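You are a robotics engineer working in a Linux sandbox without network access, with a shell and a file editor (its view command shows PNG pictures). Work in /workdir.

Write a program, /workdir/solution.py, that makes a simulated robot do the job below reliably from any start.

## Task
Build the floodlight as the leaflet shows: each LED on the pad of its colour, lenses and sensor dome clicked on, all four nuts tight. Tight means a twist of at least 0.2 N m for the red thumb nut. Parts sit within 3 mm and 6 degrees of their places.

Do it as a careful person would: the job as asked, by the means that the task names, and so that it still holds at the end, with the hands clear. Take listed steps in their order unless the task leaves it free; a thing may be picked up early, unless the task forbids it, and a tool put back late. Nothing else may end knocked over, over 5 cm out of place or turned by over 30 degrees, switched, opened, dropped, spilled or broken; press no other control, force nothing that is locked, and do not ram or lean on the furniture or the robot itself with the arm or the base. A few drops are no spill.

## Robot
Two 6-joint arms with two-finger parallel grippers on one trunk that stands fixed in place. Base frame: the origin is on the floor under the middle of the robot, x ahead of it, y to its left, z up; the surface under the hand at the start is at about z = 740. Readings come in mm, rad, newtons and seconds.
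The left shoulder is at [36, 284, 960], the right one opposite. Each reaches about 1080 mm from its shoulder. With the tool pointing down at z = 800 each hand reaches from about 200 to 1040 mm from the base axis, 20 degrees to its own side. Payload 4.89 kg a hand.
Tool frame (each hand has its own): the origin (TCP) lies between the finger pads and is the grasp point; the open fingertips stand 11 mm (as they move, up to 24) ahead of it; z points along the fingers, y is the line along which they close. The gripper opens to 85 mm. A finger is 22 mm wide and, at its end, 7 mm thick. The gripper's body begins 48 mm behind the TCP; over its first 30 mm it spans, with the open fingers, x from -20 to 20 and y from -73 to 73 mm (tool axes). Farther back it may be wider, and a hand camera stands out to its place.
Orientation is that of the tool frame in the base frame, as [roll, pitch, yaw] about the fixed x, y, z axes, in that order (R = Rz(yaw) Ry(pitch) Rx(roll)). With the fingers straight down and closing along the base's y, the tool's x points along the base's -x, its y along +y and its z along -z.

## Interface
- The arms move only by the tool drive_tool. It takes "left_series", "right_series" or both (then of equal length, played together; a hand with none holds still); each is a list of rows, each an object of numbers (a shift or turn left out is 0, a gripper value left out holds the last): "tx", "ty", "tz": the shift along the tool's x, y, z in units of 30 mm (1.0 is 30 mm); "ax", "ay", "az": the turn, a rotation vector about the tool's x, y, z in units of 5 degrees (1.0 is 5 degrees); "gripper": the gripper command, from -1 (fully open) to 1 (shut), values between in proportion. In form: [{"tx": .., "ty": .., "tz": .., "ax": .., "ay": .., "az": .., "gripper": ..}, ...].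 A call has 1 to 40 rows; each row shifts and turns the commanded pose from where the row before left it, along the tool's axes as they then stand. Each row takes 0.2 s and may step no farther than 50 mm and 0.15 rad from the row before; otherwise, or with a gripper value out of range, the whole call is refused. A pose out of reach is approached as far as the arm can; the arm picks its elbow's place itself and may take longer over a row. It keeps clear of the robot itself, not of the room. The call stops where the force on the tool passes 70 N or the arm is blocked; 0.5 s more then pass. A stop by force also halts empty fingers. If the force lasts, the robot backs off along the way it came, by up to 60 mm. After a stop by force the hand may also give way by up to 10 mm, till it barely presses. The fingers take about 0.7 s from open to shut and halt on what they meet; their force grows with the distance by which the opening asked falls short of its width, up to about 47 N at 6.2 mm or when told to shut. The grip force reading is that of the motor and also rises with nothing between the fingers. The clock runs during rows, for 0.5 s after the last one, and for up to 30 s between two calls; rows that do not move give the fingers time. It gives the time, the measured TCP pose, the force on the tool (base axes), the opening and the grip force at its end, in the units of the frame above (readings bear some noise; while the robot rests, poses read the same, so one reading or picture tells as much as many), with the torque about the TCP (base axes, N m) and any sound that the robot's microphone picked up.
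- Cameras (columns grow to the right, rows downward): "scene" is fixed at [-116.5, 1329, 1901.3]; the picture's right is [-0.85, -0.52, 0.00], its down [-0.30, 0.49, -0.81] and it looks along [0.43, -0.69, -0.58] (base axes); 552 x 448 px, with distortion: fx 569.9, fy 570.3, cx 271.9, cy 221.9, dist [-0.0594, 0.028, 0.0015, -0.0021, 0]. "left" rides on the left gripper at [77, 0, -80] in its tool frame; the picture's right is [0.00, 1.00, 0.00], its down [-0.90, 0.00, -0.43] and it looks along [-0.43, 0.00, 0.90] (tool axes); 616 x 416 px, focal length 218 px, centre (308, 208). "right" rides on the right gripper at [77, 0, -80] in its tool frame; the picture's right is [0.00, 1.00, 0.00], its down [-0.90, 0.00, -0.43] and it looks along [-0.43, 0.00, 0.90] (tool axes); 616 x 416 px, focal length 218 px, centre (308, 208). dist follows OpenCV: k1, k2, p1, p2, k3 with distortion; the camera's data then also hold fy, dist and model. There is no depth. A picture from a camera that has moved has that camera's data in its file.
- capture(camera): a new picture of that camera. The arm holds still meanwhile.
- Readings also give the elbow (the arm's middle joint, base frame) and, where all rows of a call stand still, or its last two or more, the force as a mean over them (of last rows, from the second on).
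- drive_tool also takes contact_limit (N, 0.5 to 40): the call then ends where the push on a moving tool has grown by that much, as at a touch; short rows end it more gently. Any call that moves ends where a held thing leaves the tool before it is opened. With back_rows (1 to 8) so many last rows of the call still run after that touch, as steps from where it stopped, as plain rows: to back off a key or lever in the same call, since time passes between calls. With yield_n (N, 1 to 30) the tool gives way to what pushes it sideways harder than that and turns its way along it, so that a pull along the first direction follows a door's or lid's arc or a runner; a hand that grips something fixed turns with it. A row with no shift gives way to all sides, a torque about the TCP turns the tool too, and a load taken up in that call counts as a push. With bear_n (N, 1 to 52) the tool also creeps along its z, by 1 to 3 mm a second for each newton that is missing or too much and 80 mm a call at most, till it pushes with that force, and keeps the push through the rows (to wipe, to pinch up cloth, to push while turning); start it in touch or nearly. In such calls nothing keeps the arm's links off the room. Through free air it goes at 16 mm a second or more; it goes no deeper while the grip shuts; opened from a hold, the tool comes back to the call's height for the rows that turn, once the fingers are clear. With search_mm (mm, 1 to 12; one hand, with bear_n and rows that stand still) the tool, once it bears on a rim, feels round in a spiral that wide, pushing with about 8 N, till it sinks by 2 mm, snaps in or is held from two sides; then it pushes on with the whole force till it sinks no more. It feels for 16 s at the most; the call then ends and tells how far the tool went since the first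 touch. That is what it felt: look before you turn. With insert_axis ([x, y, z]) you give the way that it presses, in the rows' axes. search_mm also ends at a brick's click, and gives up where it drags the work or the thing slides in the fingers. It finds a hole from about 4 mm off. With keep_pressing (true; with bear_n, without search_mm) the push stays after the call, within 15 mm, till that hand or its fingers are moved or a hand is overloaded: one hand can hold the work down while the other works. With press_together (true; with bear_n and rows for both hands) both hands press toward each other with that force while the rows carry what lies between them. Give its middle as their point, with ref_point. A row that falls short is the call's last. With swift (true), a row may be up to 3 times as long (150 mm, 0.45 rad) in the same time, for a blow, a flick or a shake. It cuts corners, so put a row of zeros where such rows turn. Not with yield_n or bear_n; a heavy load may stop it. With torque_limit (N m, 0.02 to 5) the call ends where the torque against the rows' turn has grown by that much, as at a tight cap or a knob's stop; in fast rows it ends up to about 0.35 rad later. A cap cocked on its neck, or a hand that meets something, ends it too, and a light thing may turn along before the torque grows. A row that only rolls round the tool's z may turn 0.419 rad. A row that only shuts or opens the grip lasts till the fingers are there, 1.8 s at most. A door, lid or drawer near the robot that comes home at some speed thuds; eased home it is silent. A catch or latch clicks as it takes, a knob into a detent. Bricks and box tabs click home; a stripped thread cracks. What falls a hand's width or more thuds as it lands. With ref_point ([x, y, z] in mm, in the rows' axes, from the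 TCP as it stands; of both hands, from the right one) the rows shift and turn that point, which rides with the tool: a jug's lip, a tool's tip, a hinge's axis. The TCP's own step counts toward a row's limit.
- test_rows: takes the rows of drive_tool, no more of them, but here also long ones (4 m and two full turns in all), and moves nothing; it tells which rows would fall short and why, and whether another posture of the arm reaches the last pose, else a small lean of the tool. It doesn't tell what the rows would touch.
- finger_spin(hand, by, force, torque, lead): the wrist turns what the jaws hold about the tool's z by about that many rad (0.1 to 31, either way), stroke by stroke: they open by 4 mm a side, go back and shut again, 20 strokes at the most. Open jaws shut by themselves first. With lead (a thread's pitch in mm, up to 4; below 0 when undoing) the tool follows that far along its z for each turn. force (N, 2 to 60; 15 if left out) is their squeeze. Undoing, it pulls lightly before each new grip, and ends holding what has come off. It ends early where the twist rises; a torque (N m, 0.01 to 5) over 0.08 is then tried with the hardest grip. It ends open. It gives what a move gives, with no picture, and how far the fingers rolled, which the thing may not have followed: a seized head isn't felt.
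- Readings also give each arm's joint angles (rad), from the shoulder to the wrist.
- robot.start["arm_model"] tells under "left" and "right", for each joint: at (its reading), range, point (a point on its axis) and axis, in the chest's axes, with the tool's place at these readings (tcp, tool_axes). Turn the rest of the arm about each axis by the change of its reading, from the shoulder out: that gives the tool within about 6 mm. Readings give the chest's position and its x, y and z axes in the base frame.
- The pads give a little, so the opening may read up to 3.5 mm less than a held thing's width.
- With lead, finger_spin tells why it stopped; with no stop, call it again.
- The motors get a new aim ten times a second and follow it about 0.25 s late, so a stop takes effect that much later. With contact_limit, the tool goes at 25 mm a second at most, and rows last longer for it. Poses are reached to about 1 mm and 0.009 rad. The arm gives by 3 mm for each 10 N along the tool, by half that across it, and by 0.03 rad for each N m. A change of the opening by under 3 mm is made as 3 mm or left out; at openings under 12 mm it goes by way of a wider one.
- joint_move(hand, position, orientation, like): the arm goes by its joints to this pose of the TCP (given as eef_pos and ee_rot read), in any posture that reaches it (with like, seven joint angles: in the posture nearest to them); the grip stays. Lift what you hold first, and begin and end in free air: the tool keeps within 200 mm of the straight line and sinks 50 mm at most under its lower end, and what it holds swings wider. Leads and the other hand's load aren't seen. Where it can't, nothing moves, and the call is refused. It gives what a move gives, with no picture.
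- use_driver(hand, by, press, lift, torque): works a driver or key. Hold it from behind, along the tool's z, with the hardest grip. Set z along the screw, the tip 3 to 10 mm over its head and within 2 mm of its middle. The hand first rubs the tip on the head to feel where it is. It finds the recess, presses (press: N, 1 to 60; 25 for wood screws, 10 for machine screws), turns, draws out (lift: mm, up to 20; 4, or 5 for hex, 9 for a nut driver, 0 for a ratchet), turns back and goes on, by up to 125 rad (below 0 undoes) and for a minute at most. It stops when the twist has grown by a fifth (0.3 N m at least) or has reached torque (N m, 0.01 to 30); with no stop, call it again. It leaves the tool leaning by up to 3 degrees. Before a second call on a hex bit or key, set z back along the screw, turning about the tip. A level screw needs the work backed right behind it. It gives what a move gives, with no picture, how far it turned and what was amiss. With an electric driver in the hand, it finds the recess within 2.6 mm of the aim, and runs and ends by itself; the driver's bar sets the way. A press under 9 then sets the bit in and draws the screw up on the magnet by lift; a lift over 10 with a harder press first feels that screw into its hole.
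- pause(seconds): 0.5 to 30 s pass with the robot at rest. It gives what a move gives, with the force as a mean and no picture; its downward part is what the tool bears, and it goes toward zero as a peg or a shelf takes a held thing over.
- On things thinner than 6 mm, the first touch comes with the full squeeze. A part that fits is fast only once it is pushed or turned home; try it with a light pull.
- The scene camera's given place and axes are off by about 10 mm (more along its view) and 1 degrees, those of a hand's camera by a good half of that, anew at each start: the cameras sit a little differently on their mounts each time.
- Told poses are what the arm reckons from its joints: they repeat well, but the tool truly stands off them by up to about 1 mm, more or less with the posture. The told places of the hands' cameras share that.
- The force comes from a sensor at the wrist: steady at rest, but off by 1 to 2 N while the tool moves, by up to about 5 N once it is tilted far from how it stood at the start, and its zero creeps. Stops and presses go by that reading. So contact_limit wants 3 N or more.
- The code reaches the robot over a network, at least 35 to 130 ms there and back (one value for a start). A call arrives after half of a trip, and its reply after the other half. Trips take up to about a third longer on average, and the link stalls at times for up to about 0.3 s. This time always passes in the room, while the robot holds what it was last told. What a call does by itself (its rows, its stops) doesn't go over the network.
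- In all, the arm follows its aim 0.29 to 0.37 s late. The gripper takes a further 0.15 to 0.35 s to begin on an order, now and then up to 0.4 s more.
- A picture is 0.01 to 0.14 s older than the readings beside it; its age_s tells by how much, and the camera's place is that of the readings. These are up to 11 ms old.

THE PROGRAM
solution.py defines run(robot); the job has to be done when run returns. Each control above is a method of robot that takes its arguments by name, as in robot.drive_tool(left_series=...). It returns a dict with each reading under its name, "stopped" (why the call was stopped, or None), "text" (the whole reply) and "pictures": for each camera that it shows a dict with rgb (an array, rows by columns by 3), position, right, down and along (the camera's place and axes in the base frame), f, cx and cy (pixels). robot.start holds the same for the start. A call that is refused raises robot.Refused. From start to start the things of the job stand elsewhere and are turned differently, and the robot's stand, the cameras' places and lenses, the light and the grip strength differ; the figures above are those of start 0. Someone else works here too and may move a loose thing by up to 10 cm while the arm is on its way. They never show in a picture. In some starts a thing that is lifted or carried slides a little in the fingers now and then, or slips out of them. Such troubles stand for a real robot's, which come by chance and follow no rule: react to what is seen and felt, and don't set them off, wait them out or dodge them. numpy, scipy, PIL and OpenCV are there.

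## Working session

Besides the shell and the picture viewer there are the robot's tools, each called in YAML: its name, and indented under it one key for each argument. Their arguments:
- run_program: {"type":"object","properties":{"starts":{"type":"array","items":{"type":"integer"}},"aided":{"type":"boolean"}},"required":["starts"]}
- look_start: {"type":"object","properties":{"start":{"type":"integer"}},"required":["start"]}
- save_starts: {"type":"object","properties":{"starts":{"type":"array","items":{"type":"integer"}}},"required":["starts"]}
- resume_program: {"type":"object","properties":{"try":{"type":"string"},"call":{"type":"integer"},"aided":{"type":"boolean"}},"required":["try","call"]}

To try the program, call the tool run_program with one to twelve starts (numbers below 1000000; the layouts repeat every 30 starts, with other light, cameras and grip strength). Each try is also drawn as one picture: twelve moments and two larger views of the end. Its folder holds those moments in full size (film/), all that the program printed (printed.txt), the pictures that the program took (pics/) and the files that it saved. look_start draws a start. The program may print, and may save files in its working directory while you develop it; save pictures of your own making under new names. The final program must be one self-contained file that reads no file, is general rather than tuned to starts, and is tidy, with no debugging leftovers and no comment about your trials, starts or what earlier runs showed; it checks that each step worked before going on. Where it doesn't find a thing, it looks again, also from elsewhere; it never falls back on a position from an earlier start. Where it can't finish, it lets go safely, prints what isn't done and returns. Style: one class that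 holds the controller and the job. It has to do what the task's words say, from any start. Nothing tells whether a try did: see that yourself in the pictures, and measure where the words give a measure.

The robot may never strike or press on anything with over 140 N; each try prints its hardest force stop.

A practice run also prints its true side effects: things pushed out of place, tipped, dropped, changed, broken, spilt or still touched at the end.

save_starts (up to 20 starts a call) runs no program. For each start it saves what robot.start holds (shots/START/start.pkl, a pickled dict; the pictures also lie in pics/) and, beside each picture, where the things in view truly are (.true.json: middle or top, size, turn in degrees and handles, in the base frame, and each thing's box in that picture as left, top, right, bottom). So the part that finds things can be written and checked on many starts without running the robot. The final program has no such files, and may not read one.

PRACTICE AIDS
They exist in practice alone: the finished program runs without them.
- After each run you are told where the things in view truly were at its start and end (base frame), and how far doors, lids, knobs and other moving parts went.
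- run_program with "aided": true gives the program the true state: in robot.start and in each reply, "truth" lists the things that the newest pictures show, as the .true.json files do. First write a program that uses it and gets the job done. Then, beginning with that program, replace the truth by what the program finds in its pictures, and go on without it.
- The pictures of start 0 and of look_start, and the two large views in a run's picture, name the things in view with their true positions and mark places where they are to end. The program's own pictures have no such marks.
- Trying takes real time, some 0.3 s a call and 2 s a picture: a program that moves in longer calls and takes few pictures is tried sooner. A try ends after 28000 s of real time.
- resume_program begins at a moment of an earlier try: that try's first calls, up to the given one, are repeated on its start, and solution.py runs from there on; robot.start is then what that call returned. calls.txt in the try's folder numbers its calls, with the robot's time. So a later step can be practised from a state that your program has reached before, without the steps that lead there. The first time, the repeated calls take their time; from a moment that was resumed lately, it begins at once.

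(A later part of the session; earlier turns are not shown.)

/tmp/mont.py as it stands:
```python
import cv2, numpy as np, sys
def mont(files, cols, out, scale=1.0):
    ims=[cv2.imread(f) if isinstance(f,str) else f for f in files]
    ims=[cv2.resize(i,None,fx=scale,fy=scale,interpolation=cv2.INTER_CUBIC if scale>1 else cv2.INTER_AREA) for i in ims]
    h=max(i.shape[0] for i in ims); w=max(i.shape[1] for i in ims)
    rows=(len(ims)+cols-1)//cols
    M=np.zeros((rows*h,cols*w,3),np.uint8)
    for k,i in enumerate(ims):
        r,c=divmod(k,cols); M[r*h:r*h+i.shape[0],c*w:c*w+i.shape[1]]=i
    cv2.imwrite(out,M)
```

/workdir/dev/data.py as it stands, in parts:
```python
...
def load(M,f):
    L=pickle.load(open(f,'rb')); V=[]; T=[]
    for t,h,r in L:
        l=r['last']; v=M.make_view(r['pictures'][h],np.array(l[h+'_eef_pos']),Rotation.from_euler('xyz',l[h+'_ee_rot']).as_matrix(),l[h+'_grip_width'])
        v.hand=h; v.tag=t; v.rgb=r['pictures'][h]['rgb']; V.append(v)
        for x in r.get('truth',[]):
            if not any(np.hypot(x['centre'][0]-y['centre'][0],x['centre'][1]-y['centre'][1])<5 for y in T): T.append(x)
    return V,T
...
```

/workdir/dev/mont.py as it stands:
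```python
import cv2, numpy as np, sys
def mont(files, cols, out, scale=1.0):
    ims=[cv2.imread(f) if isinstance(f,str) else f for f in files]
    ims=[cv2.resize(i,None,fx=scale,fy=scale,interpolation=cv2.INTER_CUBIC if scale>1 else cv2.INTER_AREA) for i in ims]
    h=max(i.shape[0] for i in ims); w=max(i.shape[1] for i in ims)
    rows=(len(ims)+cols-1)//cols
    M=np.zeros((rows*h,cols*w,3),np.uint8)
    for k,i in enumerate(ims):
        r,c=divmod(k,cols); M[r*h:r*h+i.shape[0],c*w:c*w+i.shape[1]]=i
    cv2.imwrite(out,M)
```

run_program:
  starts: [13]
  aided: true

```text
start 13: the program ran to its end; ended at 338 s after 301 calls; force stops 0; side effects: none; picture: runs/018_start13/film.png
truly, at the start (base frame, mm): warm flood led middle [370.0, 13.0, 746.0], turned -66.0 degrees; flood reflector middle [601.0, 251.0, 756.0], turned 33.0 degrees; cool flood led middle [456.0, -92.0, 746.0], turned -141.0 degrees; flood reflector middle [794.0, 405.0, 756.0], turned 135.0 degrees; warm flood led middle [492.0, 1.0, 746.0], turned 169.0 degrees; flood reflector middle [452.0, 322.0, 756.0], turned -5.0 degrees; cool flood led middle [602.0, -154.0, 746.0], turned 33.0 degrees; flood reflector middle [502.0, 137.0, 756.0], turned -5.0 degrees; floodlight shell middle [745.0, 245.0, 763.0], turned -90.0 degrees; floodlight front middle [739.0, -257.0, 748.0], turned -91.0 degrees; flood lens middle [514.0, -177.0, 745.0], turned -95.0 degrees; red thumb nut middle [656.0, 406.0, 747.0], turned -149.0 degrees; flood lens middle [641.0, -410.0, 745.0], turned -80.0 degrees; red thumb nut middle [715.0, 363.0, 747.0], turned -172.0 degrees; flood lens middle [569.0, -250.0, 745.0], turned -91.0 degrees; red thumb nut middle [711.0, -424.0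, 747.0], turned -35.0 degrees
truly, at the end (base frame, mm): warm flood led middle [370.0, 13.0, 746.0], turned -66.0 degrees; flood reflector middle [601.0, 251.0, 756.0], turned 33.0 degrees; cool flood led middle [456.0, -92.0, 746.0], turned -141.0 degrees; flood reflector middle [794.0, 405.0, 756.0], turned 135.0 degrees; warm flood led middle [492.0, 1.0, 746.0], turned 169.0 degrees; flood reflector middle [456.0, 316.0, 756.0], turned -8.0 degrees; cool flood led middle [602.0, -154.0, 746.0], turned 33.0 degrees; flood reflector middle [502.0, 138.0, 756.0], turned -6.0 degrees; floodlight shell middle [745.0, 245.0, 763.0], turned -90.0 degrees; floodlight front middle [739.0, -257.0, 748.0], turned -91.0 degrees; flood lens middle [514.0, -177.0, 745.0], turned -95.0 degrees; red thumb nut middle [656.0, 406.0, 747.0], turned -149.0 degrees; flood lens middle [641.0, -410.0, 745.0], turned -80.0 degrees; red thumb nut middle [715.0, 363.0, 747.0], turned -172.0 degrees; flood lens middle [569.0, -250.0, 745.0], turned -91.0 degrees; red thumb nut middle [711.0, -424.0, 747.0], turned -35.0 degrees
shut [0. 0.] 0 756.0 [-0.6, -0.6, 0.9] z 0.5 [-0.1, -0.2, 1.3] open [0. 0.] 0 up [0. 0.] 0
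shut [0. 0.] 0 756.0 [-0.5, -0.9, 0.3] z 0.7 [0.0, -0.3, 2.0] ajar 53.6 [0. 0.] 0 open [0. 0.] 0 up [0. 0.] 0
shut [0. 0.] 0 756.0 [-0.7, 0.0, 1.3] z -0.1 [0.1, -0.4, 0.6] open [0. 0.] 0 up [0. 0.] 0
shut [ 0. -1.] 0 756.0 [-0.1, -0.2, 1.1] z 0.9 [-0.1, -0.2, 0.5] ajar 53.6 [0. 0.] 0 open [0. 0.] 0 up [0. 0.] 0
shut [ 0. -1.] 0 756.0 [-0.6, -0.4, 0.9] z 0.1 [-0.1, -0.4, 1.1] open [-1.  0.] 0 up [-1.  0.] 0
shut [0. 0.] 0 756.0 [0.3, -1.1, 1.3] z 0.3 [-0.1, -0.7, 0.6] ajar 53.6 [0. 0.] 0 open [0. 0.] 0 up [0. 0.] 0
shut [0. 0.] 0 756.0 [-0.8, -0.7, 0.7] z -0.2 [-0.1, -0.5, 0.7] open [0. 0.] 0 up [0. 0.] 0
shut [0. 0.] 0 756.0 [-0.8, -0.9, 1.3] z 0.4 [-0.6, -1.5, 0.9] ajar 53.6 [0. 0.] 0 open [0. 0.] 0 up [0. 0.] 0
shut [0. 0.] 0 756.0 [-0.3, -1.1, 0.9] z -0.2 [-0.5, -0.3, 0.8] open [0. 1.] 0 up [0. 1.] 0
shut [0. 0.] 0 756.0 [-0.4, -0.5, 0.8] z 0.4 [-0.2, -0.5, 1.5] ajar 53.6 [1. 0.] 0 open [1. 0.] 0 up [1. 0.] 0
shut [ 0. -1.] 1 756.0 [-0.7, -0.4, 0.8] z -0.2 [-0.6, -1.0, 1.0] open [ 0. -1.] 0 up [ 0. -1.] 0
shut [0. 0.] 0 756.0 [0.0, 0.1, 0.8] z 0.2 [0.0, -0.7, 0.9] ajar 53.6 [1. 0.] 0 open [1. 0.] 0 up [1. 0.] 0
shut [ 0. -1.] 0 756.0 [-0.2, -0.9, 1.0] z 0.3 [-0.1, -0.8, 0.9] open [0. 0.] 0 up [0. 0.] 0
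shut [0. 0.] 0 756.0 [-0.7, -0.8, 0.6] z -0.1 [-0.5, -1.1, 0.9] ajar 53.6 [1. 2.] 2 open [1. 7.] 5 up [1. 8.] 0
shut [0. 0.] 0 756.0 [-0.7, -0.4, 0.3] z 0.1 [-0.4, -1.0, 0.9] open [0. 0.] 0 up [0. 0.] 0
shut [0. 0.] 0 756.0 [-0.1, -1.0, 0.8] z 0.6 [0.0, -0.9, 0.3] ajar 53.6 [1. 0.] 0 open [1. 0.] 0 up [1. 0.] 0
shut [ 0. -1.] 0 756.0 [0.0, -0.1, 0.3] z 0.4 [-0.3, -1.0, 0.6] open [1. 0.] 0 up [1. 0.] 0
shut [ 0. -1.] 1 756.0 [0.2, 0.2, 1.1] z -0.1 [-0.7, -0.5, 1.0] ajar 53.6 [ 0. -3.] 2 open [ 0. -8.] 5 up [  0. -10.] 0
shut [0. 0.] 1 756.0 [-0.7, -0.5, 0.7] z -0.2 [0.1, -0.3, 1.0] open [ 0. -1.] 0 up [ 0. -1.] 0
shut [0. 0.] 0 756.0 [-0.4, 0.0, 0.8] z -0.3 [-0.2, -0.2, 0.7] ajar 53.6 [ 0. -2.] 0 open [ 0. -2.] 0 up [ 0. -2.] 0
```

```bash
cd /workdir; python3 - <<'E'
import pickle,sys,cv2,numpy as np
L=pickle.load(open(f'runs/017_start13/log.pkl','rb'))
prev=None
for t,h,r in L:
    l=r['last']
    u=[(u['name'][-5:],u['centre'],u['tilt']) for u in r['truth'] if np.hypot(u['centre'][0]-505,u['centre'][1]-110)<50 and u['centre'][2]<800]
    if u!=prev and u: print(l['time_s'],t,h,l[h+'_eef_pos'],u); prev=u
E
```

```text
3.5 s right [549.7, -169.6, 999.6] [('ector', [502.0, 137.0, 756.0], 0)]
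75.0 carry led right [602.0, -153.9, 890.7] [('d led', [511.0, 87.0, 746.0], 0), ('ector', [502.0, 137.0, 756.0], 0)]
210.5 carry reflector left [451.1, 322.1, 889.8] [('d led', [513.0, 85.0, 746.0], 0), ('ector', [500.0, 130.0, 757.0], 61)]
233.5 carry reflector left [502.2, 137.3, 890.2] [('d led', [513.0, 85.0, 746.0], 0)]
255.9 carry nut left [656.0, 405.9, 889.2] [('d led', [513.0, 85.0, 746.0], 0), ('ector', [508.0, 144.0, 757.0], 61)]
```

```bash
cd /workdir; python3 - <<'E'
import pickle,sys,cv2,numpy as np
sys.path.insert(0,'dev')
from mont import mont
L=pickle.load(open(f'runs/017_start13/log.pkl','rb')); ims=[]
for t,h,r in L:
    l=r['last']
    if 160<l['time_s']<216:
        u=[(u['name'][-5:],u['centre'],u['tilt']) for u in r['truth'] if np.hypot(u['centre'][0]-505,u['centre'][1]-110)<50 and u['centre'][2]<800]
        print(l['time_s'],t,h,l[h+'_eef_pos'],u); ims.append(r['pictures'][h]['rgb'][:,:,::-1])
mont(ims,3,'dev/m.png')
E
awk '$2>170 && $2<212' runs/017_start13/calls.txt | tr '\n' ';'
```

```text
171.6 carry reflector left [600.7, 251.1, 889.8] [('d led', [511.0, 87.0, 746.0], 0), ('ector', [502.0, 137.0, 756.0], 0)]
173.5 carry reflector left [599.9, 99.2, 890.0] [('d led', [511.0, 87.0, 746.0], 0), ('ector', [502.0, 137.0, 756.0], 0)]
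175.3 carry reflector left [601.4, 251.6, 889.7] [('d led', [511.0, 87.0, 746.0], 0), ('ector', [502.0, 137.0, 756.0], 0)]
210.5 carry reflector left [451.1, 322.1, 889.8] [('d led', [513.0, 85.0, 746.0], 0), ('ector', [500.0, 130.0, 757.0], 61)]
212.8 carry reflector left [599.6, 99.1, 889.4] [('d led', [513.0, 85.0, 746.0], 0), ('ector', [500.0, 130.0, 757.0], 61)]
215.2 carry reflector left [452.6, 322.6, 890.3] [('d led', [513.0, 85.0, 746.0], 0), ('ector', [500.0, 130.0, 757.0], 61)]
100 170.2 s drive_tool;101 171.6 s drive_tool;102 171.7 s capture;103 173.5 s drive_tool;104 173.6 s capture;105 175.3 s drive_tool;106 175.4 s capture;107 176.8 s drive_tool;108 179.3 s drive_tool;109 180.7 s drive_tool;110 182.1 s drive_tool;111 183.8 s drive_tool;112 185.2 s drive_tool;113 191.3 s drive_tool;114 195.4 s drive_tool;115 197.6 s drive_tool;116 199.0 s drive_tool;117 200.9 s drive_tool;118 202.3 s drive_tool;119 207.8 s drive_tool;120 209.2 s drive_tool;121 210.5 s drive_tool;122 210.7 s capture;
```

```bash
cd /workdir
cat > dev/p1.py <<'E'
"""Builds the floodlight of the leaflet with two arms and their hand cameras.

Lengths are in mm, angles in rad. A part's place is the middle of its underside.
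A pose of the tool is (x, y, z, yaw, lean); the line along which the fingers close stays level.
"""
from types import SimpleNamespace as Record

import cv2
import numpy as np
from scipy.ndimage import map_coordinates
from scipy.optimize import least_squares
from scipy.spatial.transform import Rotation

SIDE = {"left": 1.0, "right": -1.0}
UP = np.array([0.0, 0.0, 1.0])
CORNERS = np.array([(-1.0, -1.0), (1.0, -1.0), (1.0, 1.0), (-1.0, 1.0)])
QUARTER = np.pi / 2

# The base, with heights over the table.
PLATE_HALF, PLATE_TOP, LIP_INSIDE = 85.0, 30.0, 76.5
PAD_PITCH, PAD_HALF = 36.0, 16.0
STUD_PITCH, STUD_TOP, THREAD_TOP, THREAD_PITCH = 68.0, 92.0, 86.3, 1.0
LEAFLET_SLOPE, LEAFLET_DEPTH = np.tan(np.radians(60)), 150.0


# ---------------------------------------------------------------- geometry

def turn(vector):
    return Rotation.from_rotvec(vector).as_matrix()


def about_z(angle):
    return turn(np.multiply.outer(angle, UP))


def wrap(angle, period=2 * np.pi):
    return (angle + period / 2) % period - period / 2


def unit(vectors):
    return vectors / np.linalg.norm(vectors, axis=-1, keepdims=True)


def tool_axes(yaw, lean):
    """Fingers down; a positive lean swings them away from the camera's side."""
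    return about_z(yaw) @ turn(np.multiply.outer(lean, [0.0, -1.0, 0.0])) @ np.diag([-1.0, 1.0, -1.0])


def tip_length(opening):
    """How far the fingertips stand ahead of the TCP."""
    return np.sqrt(53.7 ** 2 - (opening / 2 - 7.0) ** 2) - 29.4


def ring(radius, *heights, middle=(0.0, 0.0)):
    angles = np.arange(48) * np.pi / 24
    circle = middle + radius * np.c_[np.cos(angles), np.sin(angles)]
    return np.array([(x, y, z) for z in heights for x, y in circle])


def square(half, *heights):
    return np.array([(x, y, z) for z in heights for x, y in CORNERS * half])


def box(xs, ys, zs):
    return np.array([(x, y, z) for x in xs for y in ys for z in zs], float)


def placed(points, thing):
    """Points of a thing's own frame in the robot's frame."""
    return thing.place + points @ about_z(thing.yaw).T


# ---------------------------------------------------------------- the parts

def led(colour):
    return Record(count=2, half=18.0, square=True, height=12.0, width=36.0, tips=5.5, probe=14.0,
                  level=12.0, zones=[(colour, 13, 17.5), ("not " + colour, 28, 32)],
                  edges=[(square(18, 4, 12), colour)])


WINDOWS = CORNERS * PAD_PITCH
DOME = np.r_[ring(15, 0, 14), ring(13.8, 18), ring(11.3, 21.7), ring(8, 24)]

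# half, square, height: the outline. width, tips: what the fingers hold and how high their tips are.
# probe: the opening with which the fingertips feel the top. zones: what lies how far from the middle
# as seen from above at the level. edges: convex bodies, each with the shade that is stronger inside.
KINDS = {
    "shell": Record(count=1, half=84.0, square=True, height=46.0, width=3.0, tips=28.0, probe=None,
                    level=46.0, zones=[("dark", 81, 84), ("not dark", 0, 45), ("not dark", 104, 110)],
                    edges=[(square(84, 0, 46), "dark"), (square(84, 46), "light"), (square(81, 46), "dark")]),
    "front": Record(count=1, half=86.0, square=True, height=17.0, width=20.0, tips=5.0, probe=None,
                    level=3.0, zones=[("dark", 62, 84), ("not dark", 22, 50), ("not dark", 90, 96)],
                    edges=[(square(86, 0, 3), "dark")] + [(ring(22, 3, middle=m), "light") for m in WINDOWS]),
    "cool": led("cool"),
    "warm": led("warm"),
    "nut": Record(count=4, half=13.0, square=False, height=14.0, width=26.0, tips=3.5, probe=10.0,
                  level=11.0, zones=[("red", 4, 11), ("not red", 19, 24)],
                  edges=[(ring(13, 0, 14), "red")]),
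    "lens": Record(count=4, half=25.0, square=False, height=11.0, width=50.0, tips=4.0, probe=38.0,
                   level=11.0, zones=[("dark", 20, 24), ("not dark", 0, 14), ("not dark", 30, 34)],
                   edges=[(ring(25, 3, 11), "dark"), (ring(19, 11), "light")]),
    "reflector": Record(count=4, half=25.0, square=False, height=32.0, width=50.0, tips=22.0, probe=38.0,
                        level=32.0, zones=[("grey", 12, 23), ("not dark", 12, 23), ("not grey", 31, 36)],
                        edges=[(ring(25, 32), "light"), (ring(23.5, 32), "dark")]),
    "dome": Record(count=1, half=15.0, square=False, height=24.0, width=30.0, tips=4.0, probe=0.0,
                   level=16.0, zones=[("white", 0, 11), ("not grey", 21, 26)],
                   edges=[(DOME, "light")]),
}


def bodies(part):
    """Convex pieces that make up a part."""
    kind = KINDS[part.kind]
    if part.kind == "shell":
        return [box((-84, 84), (81, 84), (0, kind.height)) @ about_z(k * QUARTER) for k in range(4)]
    if part.kind == "front":
        return [square(kind.half, 0, 3), ring(10, 3, kind.height)]
    return [(square if kind.square else ring)(kind.half, 0, kind.height)]


def base_bodies():
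    return [square(PLATE_HALF, 0, PLATE_TOP + 5)] + [ring(3, PLATE_TOP, STUD_TOP, middle=m)
                                                     for m in CORNERS * STUD_PITCH]


def leaflet_body(leaflet, table):
    foot = box([leaflet.x], leaflet.ys, [table])
    return np.r_[foot, foot + [LEAFLET_DEPTH, 0, 0], foot + [LEAFLET_DEPTH, 0, LEAFLET_DEPTH * LEAFLET_SLOPE]]


# ---------------------------------------------------------------- pictures

def gripper_bodies(opening):
    """Convex pieces of the gripper that its camera sees, in tool axes."""
    tip, half = tip_length(opening), opening / 2
    pieces = [box((-20, 20), (-30, 30), (-46, -80))]
    for s in (-1, 1):
        pieces.append(box((-11, 11), (s * half, s * (half + 7.5)), (tip, tip - 38)))
        pieces.append(box((-8, 8), (s * half, s * (half + 14)), (tip - 6, tip - 38)))
        pieces.append(np.r_[box((-17, 17), (s * (half - 1), s * (half + 27)), (tip - 37, tip - 48)),
                            box((-20, 20), (s * 5, s * 78), (-62, -80))])
    return pieces


def make_view(picture, hand, tcp, axes, opening):
    """A hand camera's picture, its colours divided by the table's."""
    told = np.array([picture["right"], picture["down"], picture["along"]], float).T
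    rgb = picture["rgb"].astype(np.float32)
    r, g, b = rgb[:240:2, ::2].reshape(-1, 3).T
    beige = (r > 0.93 * g) & (r < 1.45 * g) & (b < 0.93 * g) & (b > 0.6 * g) & (g > 50)
    table = np.median(np.c_[r, g, b][beige] if beige.sum() > 500 else rgb.reshape(-1, 3), axis=0)
    return Record(colour=(rgb / table).astype(np.float32), told_axes=Rotation.from_matrix(told).as_matrix(),
                  told_place=np.array(picture["position"], float), focal=picture["f"],
                  centre=np.array([picture["cx"] - 0.5, picture["cy"] - 0.5]),
                  hand=hand, tcp=tcp, tool=axes, opening=opening)


def camera_pose(view, mount):
    """True axes and place of a camera, given the error of its mount."""
    return view.told_axes @ turn(mount[3:]), view.told_place + view.told_axes @ mount[:3]


def project(view, points):
    local = (points - view.place) @ view.axes
    return local[..., :2] / np.maximum(local[..., 2:], 1.0) * view.focal + view.centre


def paint_out(view, points, grow=2):
    """Marks the pixels behind a convex body as useless."""
    hull = cv2.convexHull(np.round(project(view, points)).astype(np.int32))
    cv2.fillConvexPoly(view.clear, hull, 0)
    cv2.polylines(view.clear, [hull], True, 0, 2 * grow + 1)


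def register(view, mount, grow=2):
    """Gives a view its true camera pose and the mask of what the gripper hides."""
    view.axes, view.place = camera_pose(view, mount)
    view.clear = np.ones(view.colour.shape[:2], np.uint8)
    for piece in gripper_bodies(view.opening):
        paint_out(view, view.tcp + piece @ view.tool.T, grow)
    return view


def flatten(view, xs, ys, height):
    """The view laid on a level plane, and where that is valid."""
    grid = np.stack([*np.meshgrid(xs, ys, indexing="ij"), np.full((len(xs), len(ys)), height)], -1)
    u, v = np.moveaxis(project(view, grid).astype(np.float32), -1, 0)
    colour = cv2.remap(view.colour, u, v, cv2.INTER_LINEAR, borderMode=cv2.BORDER_REPLICATE)
    return colour, cv2.remap(view.clear, u, v, cv2.INTER_NEAREST) > 0


def shade(colour, name):
    """How strongly each pixel has the named shade."""
    r, g, b = np.moveaxis(colour, -1, 0)
    if name in ("light", "dark"):
        return np.log(b + 0.3) * (0.5 if name == "light" else -0.5)
    return {"cool": b - r, "warm": r - b, "red": r - g}[name] / (r + g + b + 0.3)


def has(colour, name):
    """Which pixels belong to the named class."""
    if name.startswith("not "):
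        return ~has(colour, name[4:])
    r, g, b = np.moveaxis(colour, -1, 0)
    cool = shade(colour, "cool")
    return {"cool": lambda: cool > 0.2,
            "warm": lambda: (cool < -0.17) & (g > 0.45 * r),
            "red": lambda: (g < 0.45 * r) & (r > 0.3),
            "dark": lambda: (np.maximum(r, b) < 0.6) & (g > 0.6 * r),
            "grey": lambda: (cool > 0.028) & (cool < 0.2),
            "white": lambda: (cool > 0.028) & (cool < 0.2) & (b > 1.0),
            "table": lambda: (np.abs(cool) < 0.028) & (g > 0.5)}[name]()


# ---------------------------------------------------------------- calibration on the base's pads

def pad_middles(base):
    return placed(np.c_[CORNERS * PAD_PITCH, np.full(4, PLATE_TOP)], base)


def find_pads(view, middle, span):
    """The best square of two warm and two cool pads near a place on the table."""
    step = 2.0
    xs, ys = (np.arange(c - span - 70, c + span + 70, step) for c in middle[:2])
    colour, valid = flatten(view, xs, ys, middle[2] + PLATE_TOP)
    tint = cv2.blur(shade(colour, "warm") * valid, (15, 15))
    best = Record(score=0.0)
    for yaw in np.radians(np.arange(-45, 45, 5)):
        shifts = np.round(CORNERS * PAD_PITCH @ about_z(yaw)[:2, :2].T / step).astype(int)
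        pads = np.sort([np.roll(tint, -shift, (0, 1)) for shift in shifts], axis=0)
        score = np.minimum(-pads[1], pads[2])
        i, j = np.unravel_index(score.argmax(), score.shape)
        if score[i, j] > best.score:
            best = Record(score=score[i, j], place=np.array([xs[i], ys[j], middle[2]]), yaw=yaw)
    return best if best.score > 0.15 else None


def sight_pads(view, base):
    """(index, pixel, warm) for each pad that a view shows whole."""
    step, sightings = 0.5, []
    offsets = np.arange(-40, 40.1, step)
    for index, (x, y, z) in enumerate(pad_middles(base)):
        colour, valid = flatten(view, x + offsets, y + offsets, z)
        tint = colour[..., 0] - colour[..., 2]
        inner, outer = np.median(tint[70:91, 70:91]), np.median(tint)
        _, labels, stats, middles = cv2.connectedComponentsWithStats(
            ((tint - (inner + outer) / 2) * np.sign(inner - outer) > 0).astype(np.uint8))
        blob = labels[80, 80]
        whole = valid[cv2.dilate((labels == blob).astype(np.uint8), np.ones((7, 7))) > 0].all()
        if blob and whole and abs(np.sqrt(stats[blob, 4]) * step - 2 * PAD_HALF) < 2.5:
            dy, dx = offsets[0] + middles[blob] * step
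            sightings.append((index, project(view, np.array([x + dx, y + dy, z])), inner > outer))
    return sightings


def calibrate(views, base, table=None):
    """Error of a camera's mount and the base's pose, from its pads as seen from several sides."""
    def misses(v):
        pads = pad_middles(Record(place=v[6:9], yaw=v[9]))
        out = [v[:3] / 60, v[3:6] * 10, [0.0 if table is None else (v[8] - table) * 5]]
        for view, sightings in zip(views, seen):
            view.axes, view.place = camera_pose(view, v[:6])
            out += [project(view, pads[index]) - pixel for index, pixel, _ in sightings]
        return np.concatenate(out)

    values = np.r_[np.zeros(6), base.place, base.yaw]
    seen = []
    for view in views:
        guess = find_pads(register(view, values[:6], 12), base.place, 50)
        if guess:
            guess.yaw = base.yaw
        seen.append(sight_pads(view, guess) if guess else [])
    for _ in range(3):
        fit = least_squares(misses, values, loss="soft_l1", f_scale=0.3, x_scale="jac")
        values = fit.x
        base = Record(place=values[6:9], yaw=values[9], mount=values[:6])
        seen = [sight_pads(register(view, base.mount), base) for view in views]
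    votes = [sum(1 if warm else -1 for i, _, warm in sum(seen, []) if i == index) for index in range(4)]
    base.pads = ["warm" if vote > 0 else "cool" for vote in votes]
    sound = sum(len(s) >= 2 for s in seen) >= 5 and np.percentile(np.abs(fit.fun), 90) < 0.6
    return base if sound and base.pads.count("warm") == 2 else None


# ---------------------------------------------------------------- finding things on the table

MAP_STEP = 2.0
MAP_XS, MAP_YS = np.arange(200, 1250, MAP_STEP), np.arange(-760, 760, MAP_STEP)


def mosaic(views, height):
    """All views laid on one level plane, the steepest counting most; what none shows looks like table."""
    total, weights = np.full((len(MAP_XS), len(MAP_YS), 3), 1e-5, np.float32), 1e-5
    for view in views:
        colour, valid = flatten(view, MAP_XS, MAP_YS, height)
        aside = np.add.outer((MAP_XS - view.place[0]) ** 2, (MAP_YS - view.place[1]) ** 2)
        weight = (valid / (1 + aside / (view.place[2] - height) ** 2) ** 6).astype(np.float32)[..., None]
        total, weights = total + colour * weight, weights + weight
    return total / weights, weights[..., 0] > 2e-4


def find_room(views, table):
    """The table's bounds and the leaflet's foot."""
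    colour, seen = mosaic(views, table + 3)
    colour = cv2.blur(colour, (3, 3))
    bare = cv2.morphologyEx((has(colour, "table") & seen).astype(np.uint8), cv2.MORPH_OPEN, np.ones((9, 9)))
    xs, ys = MAP_XS[bare.sum(1) * MAP_STEP > 250], MAP_YS[bare.sum(0) * MAP_STEP > 250]
    if len(xs) < 100 or len(ys) < 100:
        return None
    room = Record(xs=(xs[0], xs[-1]), ys=(ys[0], ys[-1]), leaflet=None)
    paper = has(colour, "white") & np.outer(MAP_XS > xs[0] + 100, (MAP_YS > ys[0]) & (MAP_YS < ys[-1]))
    paper = cv2.morphologyEx(paper.astype(np.uint8), cv2.MORPH_CLOSE, np.ones((3, 3)))
    foot = np.argwhere(cv2.morphologyEx(paper, cv2.MORPH_OPEN, np.ones((2, 125))))
    if len(foot):
        foot = foot[foot[:, 0] < foot[:, 0].min() + 12]
        room.leaflet = Record(x=MAP_XS[foot[:, 0].min()], ys=(MAP_YS[foot[:, 1].min()], MAP_YS[foot[:, 1].max()]))
    return room


def candidates(name, colour, room):
    """Places on a mosaic that look like a kind of part, the best first."""
    kind = KINDS[name]
    offsets = np.arange(-1, 1.001, 1 / 80 if kind.half > 50 else 1 / 20) * (160 if kind.half > 50 else 40)
    grid = np.stack(np.meshgrid(offsets, offsets, indexing="ij"), -1)
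    yaws = np.radians(np.arange(0, 90, 3)) if kind.half > 50 else [0.0]
    classes = [has(colour, zone[0]).astype(np.float32) for zone in kind.zones]
    scores = []
    for yaw in yaws:
        distance = np.linalg.norm(grid @ about_z(yaw)[:2, :2], np.inf if kind.half > 50 else 2, axis=-1)
        masks = [((distance >= inner) & (distance <= outer)).astype(np.float32) for _, inner, outer in kind.zones]
        scores.append(np.prod([cv2.filter2D(c, -1, m / m.sum()) for c, m in zip(classes, masks)], axis=0))
    score = np.max(scores, axis=0) * np.outer((MAP_XS > room.xs[0]) & (MAP_XS < room.xs[1]),
                                              (MAP_YS > room.ys[0]) & (MAP_YS < room.ys[1]))
    while score.max() > 0.1:
        i, j = np.unravel_index(score.argmax(), score.shape)
        yield Record(kind=name, place=np.array([MAP_XS[i], MAP_YS[j], 0.0]), score=score[i, j],
                     yaw=yaws[np.argmax([s[i, j] for s in scores])])
        cv2.circle(score, (int(j), int(i)), int(1.7 * kind.half / MAP_STEP), 0, -1)
E
cat > dev/data.py <<'E'
import pickle,glob,re,numpy as np,json,os
from scipy.spatial.transform import Rotation
np.set_printoptions(suppress=True,linewidth=200,precision=2)
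def load(M,f):
    L=pickle.load(open(f,'rb')); V=[]; T=[]
    for t,h,r in L:
        l=r['last']; v=M.make_view(r['pictures'][h],h,np.array(l[h+'_eef_pos']),Rotation.from_euler('xyz',l[h+'_ee_rot']).as_matrix(),l[h+'_grip_width'])
        v.tag=t; v.rgb=r['pictures'][h]['rgb']; v.truth=r.get('truth',[]); V.append(v)
        for x in r.get('truth',[]):
            if not any(np.hypot(x['centre'][0]-y['centre'][0],x['centre'][1]-y['centre'][1])<5 for y in T): T.append(x)
    return V,T
FILES=sorted(glob.glob('/workdir/runs/00[89]_*/log.pkl'))
def kind_of(n):
    for k in ('cool','warm','nut','lens','reflector','dome','shell','front'):
        if k in n: return k
E
cat > dev/t_find.py <<'E'
from data import *
import p1 as M, cv2, time, itertools
from mont import mont
CAL=pickle.load(open('CAL.pkl','rb')); ims=[]
for f in FILES:
    V,T=load(M,f); V=[M.register(v,CAL[f,v.hand].mount) for v in V if v.tag in('survey','cal')]; t0=time.time()
    base=CAL[f,'left']; room=M.find_room(V,740); print(f[-16:-8],base.place,room)
    for v in V:
        for b in M.base_bodies(): M.paint_out(v,M.placed(b,base))
        M.paint_out(v,M.leaflet_body(room.leaflet,740))
    for name,kind in M.KINDS.items():
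        col,seen=M.mosaic(V,740+kind.level); C=list(itertools.islice(M.candidates(name,col,room),kind.count+2)); o=[]
        for c in C:
            t=min(T,key=lambda t:np.hypot(*(np.array(t['centre'][:2])-c.place[:2]))); d=np.hypot(*(np.array(t['centre'][:2])-c.place[:2]))
            o.append('%.2f(%s)'%(c.score,'%.0f'%d if kind_of(t['name'])==name and d<20 else (kind_of(t['name']) if d<30 else c.place[:2])))
        print('  ',name,*o)
        for c in C[:kind.count]:
            c.place[2]=740
            for v in V:
                for b in M.bodies(c): M.paint_out(v,M.placed(b,c))
        if name=='reflector': ims.append((np.clip(col*150,0,255)).astype(np.uint8)[::-1,::-1,::-1])
    print(time.time()-t0)
mont(ims[:6],3,'m.png',0.8)
E
cd dev; python3 t_find.py
```

```text
_start17 [799.91 -35.02 740.01] namespace(xs=(np.float64(372.0), np.float64(1180.0)), ys=(np.float64(-636.0), np.float64(568.0)), leaflet=namespace(x=np.float64(992.0), ys=(np.float64(-246.0), np.float64(178.0))))
   shell 0.97(9) 0.56([1054. -340.]) 0.48([1038. -510.])
   front 0.57(1) 0.38([1120. -572.]) 0.32([1122. -340.])
   cool 1.00(2) 1.00(1) 0.38([462. 566.]) 0.33([374. 270.])
   warm 1.00(1) 1.00(4) 0.24(warm) 0.21(warm)
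   nut 1.00(1) 1.00([ 678. -268.]) 1.00(3) 0.99(2) 0.10(19)
   lens 1.00(1) 1.00(0) 0.99([ 744. -344.]) 0.79(6) 0.35([ 392. -620.]) 0.34([946. 224.])
   reflector 1.00(3) 1.00(2) 0.99(2) 0.93(4) 0.85([1096.  534.]) 0.65([1168.  404.])
   dome 1.00([ 566. -188.]) 0.65([1138.  558.]) 0.63([430. 566.])
5.8069024085998535
8_start3 [850.09  14.72 740.01] namespace(xs=(np.float64(420.0), np.float64(1230.0)), ys=(np.float64(-586.0), np.float64(618.0)), leaflet=namespace(x=np.float64(1052.0), ys=(np.float64(-214.0), np.float64(212.0))))
   shell 0.98(18) 0.57([1096. -312.]) 0.45([ 766. -156.])
   front 0.56(3) 0.41([1178. -310.]) 0.39(shell)
   cool 1.00(1) 1.00(3) 0.37([508. 616.]) 0.27([452. 616.])
   warm 1.00(1) 1.00(1) 0.22([ 802. -142.]) 0.20(warm)
   nut 1.00(2) 1.00(2) 1.00([ 760. -180.]) 1.00(3)
   lens 1.00(0) 1.00([ 788. -364.]) 1.00(6) 0.99(2) 0.41(reflector) 0.40([856. 314.])
   reflector 1.00(2) 1.00(3) 0.99(4) 0.98(2) 0.51([1080.  616.]) 0.46([984.   8.])
   dome 0.96([1000.   14.]) 0.39([1104.  616.]) 0.37([424. 596.])
5.999351739883423
_start32 [700.32  14.05 739.99] namespace(xs=(np.float64(284.0), np.float64(1084.0)), ys=(np.float64(-586.0), np.float64(616.0)), leaflet=namespace(x=np.float64(902.0), ys=(np.float64(-212.0), np.float64(148.0))))
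   shell 0.88(16) 0.56([ 966. -308.]) 0.47([ 958. -464.])
   front 0.58(1) 0.45(shell) 0.36([1028. -308.])
   cool 1.00(1) 0.99(2) 0.42([286. -60.]) 0.36([372. 614.])
   warm 1.00(2) 1.00(3) 0.44([286.  90.]) 0.23(warm)
   nut 1.00([ 564. -128.]) 1.00(1) 1.00(1) 1.00(1)
   lens 1.00(0) 1.00([ 794. -396.]) 0.99(3) 0.97(2) 0.40([648. -96.]) 0.40([724. 308.])
   reflector 1.00(3) 1.00(1) 1.00(1) 1.00(1) 0.50([908. 192.]) 0.48([896. 150.])
   dome 1.00([556. 216.]) 0.43([914. 198.]) 0.41([908. 162.])
6.401222467422485
_start35 [850.77 -34.65 740.  ] namespace(xs=(np.float64(422.0), np.float64(1228.0)), ys=(np.float64(-636.0), np.float64(568.0)), leaflet=namespace(x=np.float64(1042.0), ys=(np.float64(-246.0), np.float64(86.0))))
   shell 0.88(shell) 0.59([1096. -340.]) 0.38([1088.  186.])
   front 0.54(2) 0.47(shell) 0.37([1176. -340.])
   cool 1.00(0) 1.00(3) 0.36([508. 566.]) 0.28([476. 566.])
   warm 1.00(0) 0.98(1) 0.22([ 708. -202.]) 0.22(warm)
   nut 1.00(1) 1.00(5) 1.00(2) 0.99([ 940. -434.]) 0.17(17) 0.12(nut)
   lens 1.00(4) 0.99(3) 0.99(1) 0.98([ 664. -316.]) 0.39([1198.  548.]) 0.35([878. 260.])
   reflector 1.00(2) 0.97(4) 0.95(3) 0.91(4) 0.48([1178.  566.]) 0.42([1152. -630.])
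   dome 1.00([674.  16.]) 0.49([446. 560.]) 0.46([1146.  108.])
6.381398439407349
_start36 [800.38 -84.73 740.01] namespace(xs=(np.float64(374.0), np.float64(1182.0)), ys=(np.float64(-686.0), np.float64(518.0)), leaflet=namespace(x=np.float64(1000.0), ys=(np.float64(-276.0), np.float64(142.0))))
   shell 1.00(shell) 0.48([1058. -374.]) 0.38([718. 156.])
   front 0.57(1) 0.44(shell) 0.41([1128. -372.])
   cool 1.00(0) 1.00(0) 0.34([462. 516.]) 0.29([376. 246.])
   warm 1.00(2) 1.00(0) 0.26(warm) 0.23(warm)
   nut 1.00(1) 1.00(0) 1.00(1) 1.00([ 868. -548.]) 0.11([ 878. -568.])
   lens 1.00([ 792. -472.]) 0.99(4) 0.98(1) 0.97(3) 0.42([1158. -664.]) 0.39([ 392. -664.])
   reflector 1.00(2) 1.00(1) 0.97(1) 0.95(4) 0.56([1132.  498.]) 0.43([1162.  420.])
   dome 1.00([ 498. -144.]) 0.60([1154.  514.]) 0.41([404. 516.])
6.579165935516357
_start38 [750.14 -85.25 740.  ] namespace(xs=(np.float64(324.0), np.float64(1134.0)), ys=(np.float64(-686.0), np.float64(516.0)), leaflet=namespace(x=np.float64(948.0), ys=(np.float64(-282.0), np.float64(144.0))))
   shell 0.76(20) 0.56([998. 402.]) 0.51([1002. -380.])
   front 0.52(1) 0.43(shell) 0.40([1072. -376.])
   cool 1.00(1) 1.00(1) 0.39([418. 514.]) 0.33([326. 514.])
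   warm 1.00(2) 1.00(1) 0.25(warm) 0.23([492.  60.])
   nut 1.00(1) 1.00(1) 1.00(2) 1.00([ 634. -210.])
   lens 1.00(1) 1.00(2) 0.97(1) 0.94([ 942. -554.]) 0.44([1108.  500.]) 0.40([816. 170.])
   reflector 0.93(3) 0.91(4) 0.90(3) 0.82(3) 0.46([326. 286.]) 0.41([326. 130.])
   dome 1.00([888. -64.]) 0.60([390. 514.]) 0.35([326. 478.])
5.849737644195557
_start45 [649.95  14.87 740.  ] namespace(xs=(np.float64(268.0), np.float64(1034.0)), ys=(np.float64(-586.0), np.float64(616.0)), leaflet=namespace(x=np.float64(840.0), ys=(np.float64(-196.0), np.float64(108.0))))
   shell 0.79(14) 0.55([ 920. -296.]) 0.46([914. 502.])
   front 0.55(1) 0.38(shell) 0.35([ 974. -294.])
   cool 1.00(0) 0.98(1) 0.37([318. 614.]) 0.26(cool)
   warm 1.00(1) 0.98(1) 0.24([628. 600.]) 0.23(warm)
   nut 1.00(1) 1.00(1) 1.00(1) 1.00([ 870. -338.])
   lens 1.00(1) 0.97([ 430. -328.]) 0.96(1) 0.94(3) 0.39([834. 248.]) 0.38([750. 324.])
   reflector 0.98(3) 0.96(3) 0.93(3) 0.88(3) 0.57([270. -68.]) 0.54([270. 134.])
   dome 1.00([422. -24.]) 0.42([952. 124.]) 0.38([966. 220.])
5.548797845840454
_start52 [800.32  16.02 740.  ] namespace(xs=(np.float64(372.0), np.float64(1180.0)), ys=(np.float64(-586.0), np.float64(618.0)), leaflet=namespace(x=np.float64(992.0), ys=(np.float64(-194.0), np.float64(230.0))))
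   shell 0.95(13) 0.59([1056. -294.]) 0.50([1036.  490.])
   front 0.56(1) 0.34([1124. -288.]) 0.32(shell)
   cool 1.00(1) 0.97(1) 0.37([462. 616.]) 0.29([374. 274.])
   warm 1.00(0) 1.00(3) 0.22(warm) 0.21([686. 600.])
   nut 1.00(1) 1.00(1) 1.00([ 760. -336.]) 1.00(2)
   lens 1.00(1) 1.00(1) 1.00(2) 0.98([ 998. -382.]) 0.40([798. 364.]) 0.30([1134. -564.])
   reflector 1.00(2) 0.99(2) 0.99(2) 0.91(4) 0.50([562. 250.]) 0.46([1160.  258.])
   dome 1.00([562. 246.]) 0.40([374. 386.]) 0.35([1050.  616.])
5.432677984237671
_start53 [850.2  -35.24 740.01] namespace(xs=(np.float64(420.0), np.float64(1230.0)), ys=(np.float64(-636.0), np.float64(568.0)), leaflet=namespace(x=np.float64(1052.0), ys=(np.float64(-204.0), np.float64(90.0))))
   shell 0.94(shell) 0.55([1096. -304.]) 0.39([1070.  198.])
   front 0.57(2) 0.43(shell) 0.39([1174. -300.])
   cool 1.00(1) 1.00(1) 0.36([506. 566.]) 0.30([470. 566.])
   warm 1.00(1) 1.00(1) 0.23(warm) 0.21([ 562. -166.])
   nut 1.00(1) 1.00([ 804. -514.]) 1.00(2) 0.99(3)
   lens 1.00(2) 0.98(1) 0.97([ 608. -294.]) 0.94(7) 0.37(reflector) 0.37([ 438. -618.])
   reflector 1.00(2) 1.00(4) 0.94(3) 0.88(4) 0.54([1200.  506.]) 0.45([532. 566.])
   dome 1.00([578.  50.]) 0.71([440. 562.]) 0.44([532. 566.])
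5.61479640007019
_start55 [801.01 -34.8  740.02] namespace(xs=(np.float64(374.0), np.float64(1182.0)), ys=(np.float64(-636.0), np.float64(566.0)), leaflet=namespace(x=np.float64(992.0), ys=(np.float64(-246.0), np.float64(78.0))))
   shell 0.90(16) 0.59([1048. -338.]) 0.50([1038.  448.])
   front 0.54(0) 0.47(shell) 0.35([1122. -340.])
   cool 1.00(0) 0.98(1) 0.38([462. 564.]) 0.31([376. 114.])
   warm 1.00(3) 0.98(1) 0.27(warm) 0.22(warm)
   nut 1.00(1) 1.00(1) 1.00([ 984. -456.]) 0.99(1) 0.18(nut) 0.15(nut)
   lens 1.00(2) 1.00(2) 0.99(1) 0.96([ 546. -146.]) 0.38([ 390. -618.]) 0.34([ 872. -146.])
   reflector 0.98(3) 0.95(2) 0.90(3) 0.89(4) 0.53([1162. -482.]) 0.52([1152.  516.])
   dome 1.00([728. 172.]) 0.78([430. 562.]) 0.44([1148.  564.])
5.590040683746338
```

```bash
cd /workdir/dev; cat > p2.py <<'E'


# ---------------------------------------------------------------- fitting outlines

def outlines(views, edges, thing):
    """Points along the outlines that each view should show of a thing, with their normals there."""
    traces = []
    for view in views:
        for body, name in edges:
            pixels = project(view, placed(body, thing))
            order = cv2.convexHull(pixels.astype(np.float32), returnPoints=False)[:, 0]
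            order = np.r_[order, order[0]]
            steps = np.diff(pixels[order], axis=0)
            run = np.r_[0, np.cumsum(np.linalg.norm(steps, axis=1))]
            stops = np.linspace(0, run[-1], int(np.clip(run[-1] / 2, 12, 120)) + 2)[1:-1]
            points = np.array([np.interp(stops, run, column) for column in body[order].T]).T
            normals = unit(steps[np.searchsorted(run, stops) - 1])[:, ::-1] * [1, -1]
            picture = cv2.GaussianBlur(shade(view.colour, name), (0, 0), 0.6)
            traces.append(Record(view=view, points=points, normals=normals, picture=picture))
    return traces


def contrast(trace, pixels):
    """How much stronger the shade is inside the outline than outside, and where that can be seen."""
    def read(image, at, how):
        return cv2.remap(image, at.astype(np.float32), None, how)

    inside, outside = (read(trace.picture, pixels + s * trace.normals, cv2.INTER_CUBIC) for s in (-0.8, 0.8))
    return inside - outside, read(trace.view.clear, pixels, cv2.INTER_NEAREST) > 0


def search(views, edges, guess, span, swing):
    """The best match on a grid of shifts and turns round a guess."""
    traces = outlines(views, edges, guess)
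    reach = max(np.abs(body[:, :2]).max() for body, _ in edges)
    step = max(0.8, span / 20)
    offsets = np.arange(-np.ceil(span / step), np.ceil(span / step) + 1) * step
    shifts = box(offsets, offsets, [0.0])
    turns = np.ceil(swing * reach / (1.5 * step))
    best = Record(score=-1.0)
    for yaw in guess.yaw + np.arange(-turns, turns + 1) * swing / max(turns, 1):
        total = seen = 0
        for trace in traces:
            points = placed(trace.points, Record(place=guess.place, yaw=yaw)) + shifts[:, None]
            strength, valid = contrast(trace, project(trace.view, points))
            total, seen = total + (np.tanh(strength / 0.06) * valid).sum(1), seen + valid.sum(1)
        score = total / np.maximum(seen, 0.7 * seen.max() + 1)
        if score.max() > best.score:
            best = Record(score=score.max(), place=guess.place + shifts[score.argmax()], yaw=yaw)
    return best


def fit(views, edges, guess, span, swing=0.0, tip_about=None):
    """The pose near a guess in which a thing's outlines match the views.

    Its height and level are kept, unless an axis is given about which it may have tipped.
    The score is the share of the outlines in sight that is matched by an edge.
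    """
    def pixels_of(trace, v):
        tipped = trace.points @ (turn(axis * v[4]) @ about_z(v[3])).T
        return project(trace.view, v[:3] + tipped)

    def misses(v):
        return np.concatenate([((pixels_of(t, v) - t.found) * t.normals).sum(1) * t.weight for t in traces]
                              + [(v - start) * stiffness])

    coarse = search(views, edges, guess, span, swing)
    axis = np.zeros(3) if tip_about is None else tip_about
    values = start = np.r_[coarse.place, coarse.yaw, 0.0]
    stiffness = [0.1, 0.1, 100 if tip_about is None else 0.1, 1 if swing else 1e4, 3]
    traces = outlines(views, edges, coarse)
    for width in (2.5, 1.5, 1.5):
        offsets = np.arange(-width, width + 0.01, 0.125)
        for trace in traces:
            pixels = pixels_of(trace, values)
            strength, valid = contrast(trace, pixels + offsets[:, None, None] * trace.normals)
            peak = strength.argmax(0)
            trace.found, trace.valid = pixels + offsets[peak, None] * trace.normals, valid.all(0)
            inner = (peak > 0) & (peak < len(offsets) - 1)
            trace.weight = np.clip(strength.max(0) / 0.06, 0, 1) * trace.valid * inner
        values = least_squares(misses, values, loss="cauchy", f_scale=0.4, x_scale="jac").x
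    weight, valid = (np.concatenate([getattr(t, name) for t in traces]) for name in ("weight", "valid"))
    matched = (weight > 0.4) & (np.abs(misses(values)[:len(weight)]) < 0.8 * weight)
    return Record(place=values[:3], yaw=values[3], tip=values[4],
                  score=matched.sum() / max(valid.sum(), 0.35 * len(valid)))


def steepest(views, place, count):
    """The views that show a place from most nearly above."""
    def slant(view):
        u, v = np.round(project(view, place)).astype(int)
        shown = 20 < u < view.clear.shape[1] - 20 and 15 < v < view.clear.shape[0] - 15 and view.clear[v, u]
        return np.linalg.norm(view.place - place) ** 2 / (view.place[2] - place[2]) + (0 if shown else 1e5)

    return sorted(views, key=slant)[:count]
E
cat > mk.py <<'E'
import sys,types,os
D=os.path.dirname(os.path.abspath(__file__))
def source(n=9): return ''.join(open(f'{D}/p{k}.py').read() for k in range(1,n+1) if os.path.exists(f'{D}/p{k}.py'))
def module(n=9):
    M=types.ModuleType('M'); exec(compile(source(n),'solution.py','exec'),M.__dict__); return M
E
cat > t_fit.py <<'E'
from data import *
import mk, cv2, time, collections
from mont import mont
M=mk.module(); R=M.Record
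CAL=pickle.load(open('CAL.pkl','rb')); S=collections.defaultdict(list); ims=[]; rng=np.random.default_rng(0)
def draw(v,edges,f,half=45,sc=4):
    c=M.project(v,f.place+[0,0,10]); A=np.array([[sc,0,(half-c[0])*sc],[0,sc,(half-c[1])*sc]])
    im=cv2.warpAffine(v.rgb[:,:,::-1],A,(2*half*sc,2*half*sc),flags=cv2.INTER_CUBIC)
    for t in M.outlines([v],edges,f):
        for p in M.project(v,M.placed(t.points,f))[::2]: cv2.circle(im,tuple((A@[*p,1]).round().astype(int).tolist()),1,(0,255,0),-1)
    cv2.putText(im,'%.2f'%f.score,(3,15),0,0.5,(0,255,255),1); return im
if __name__=='__main__':
  for f in FILES:
    V,T=load(M,f)
    for v in V:
        if not v.tag.startswith('hover'): continue
        M.register(v,CAL[f,v.hand].mount)
        t=min(T,key=lambda t:np.hypot(*(np.array(t['centre'][:2])-v.tcp[:2]))); k=kind_of(t['name']); K=M.KINDS[k]
        g=R(place=np.r_[t['centre'][:2]+rng.uniform(-6,6,2),740],yaw=np.radians(t['yaw'])+rng.uniform(-.1,.1)); t0=time.time()
        r=M.fit([v],K.edges,g,10,0.15 if K.square else 0)
        S[k].append(np.r_[r.place[:2]-t['centre'][:2],np.degrees(r.yaw)-t['yaw'] if K.square else 0,r.score,time.time()-t0])
        if len(S[k])<4 and k!='front': ims.append(draw(v,K.edges,r))
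  for k,a in S.items(): print(k,len(a),'mean',np.mean(a,0),'sd',np.std(a,0),'min',np.min(a,0))
  mont(ims,5,'m.png')
E
python3 t_fit.py
```

```text
warm 14 mean [ 0.64 -0.46  0.08  0.87  0.03] sd [0.55 0.68 0.31 0.07 0.  ] min [-0.15 -1.87 -0.73  0.76  0.03]
front 7 mean [-0.3  -0.21 -0.03  0.98  0.36] sd [0.47 0.32 0.24 0.01 0.03] min [-1.27 -0.68 -0.47  0.98  0.34]
lens 11 mean [-0.6  -0.32  0.    0.81  0.02] sd [0.49 0.47 0.   0.08 0.  ] min [-1.31 -0.9   0.    0.67  0.02]
reflector 12 mean [-1.    0.03  0.    0.58  0.02] sd [0.72 0.64 0.   0.07 0.  ] min [-2.33 -1.12  0.    0.51  0.02]
nut 13 mean [1.67 0.24 0.   0.42 0.02] sd [2.05 0.83 0.   0.05 0.  ] min [-1.95 -1.19  0.    0.33  0.01]
cool 5 mean [0.6  0.32 0.16 0.99 0.03] sd [0.41 0.39 0.4  0.02 0.  ] min [ 0.13 -0.16 -0.2   0.96  0.03]
```

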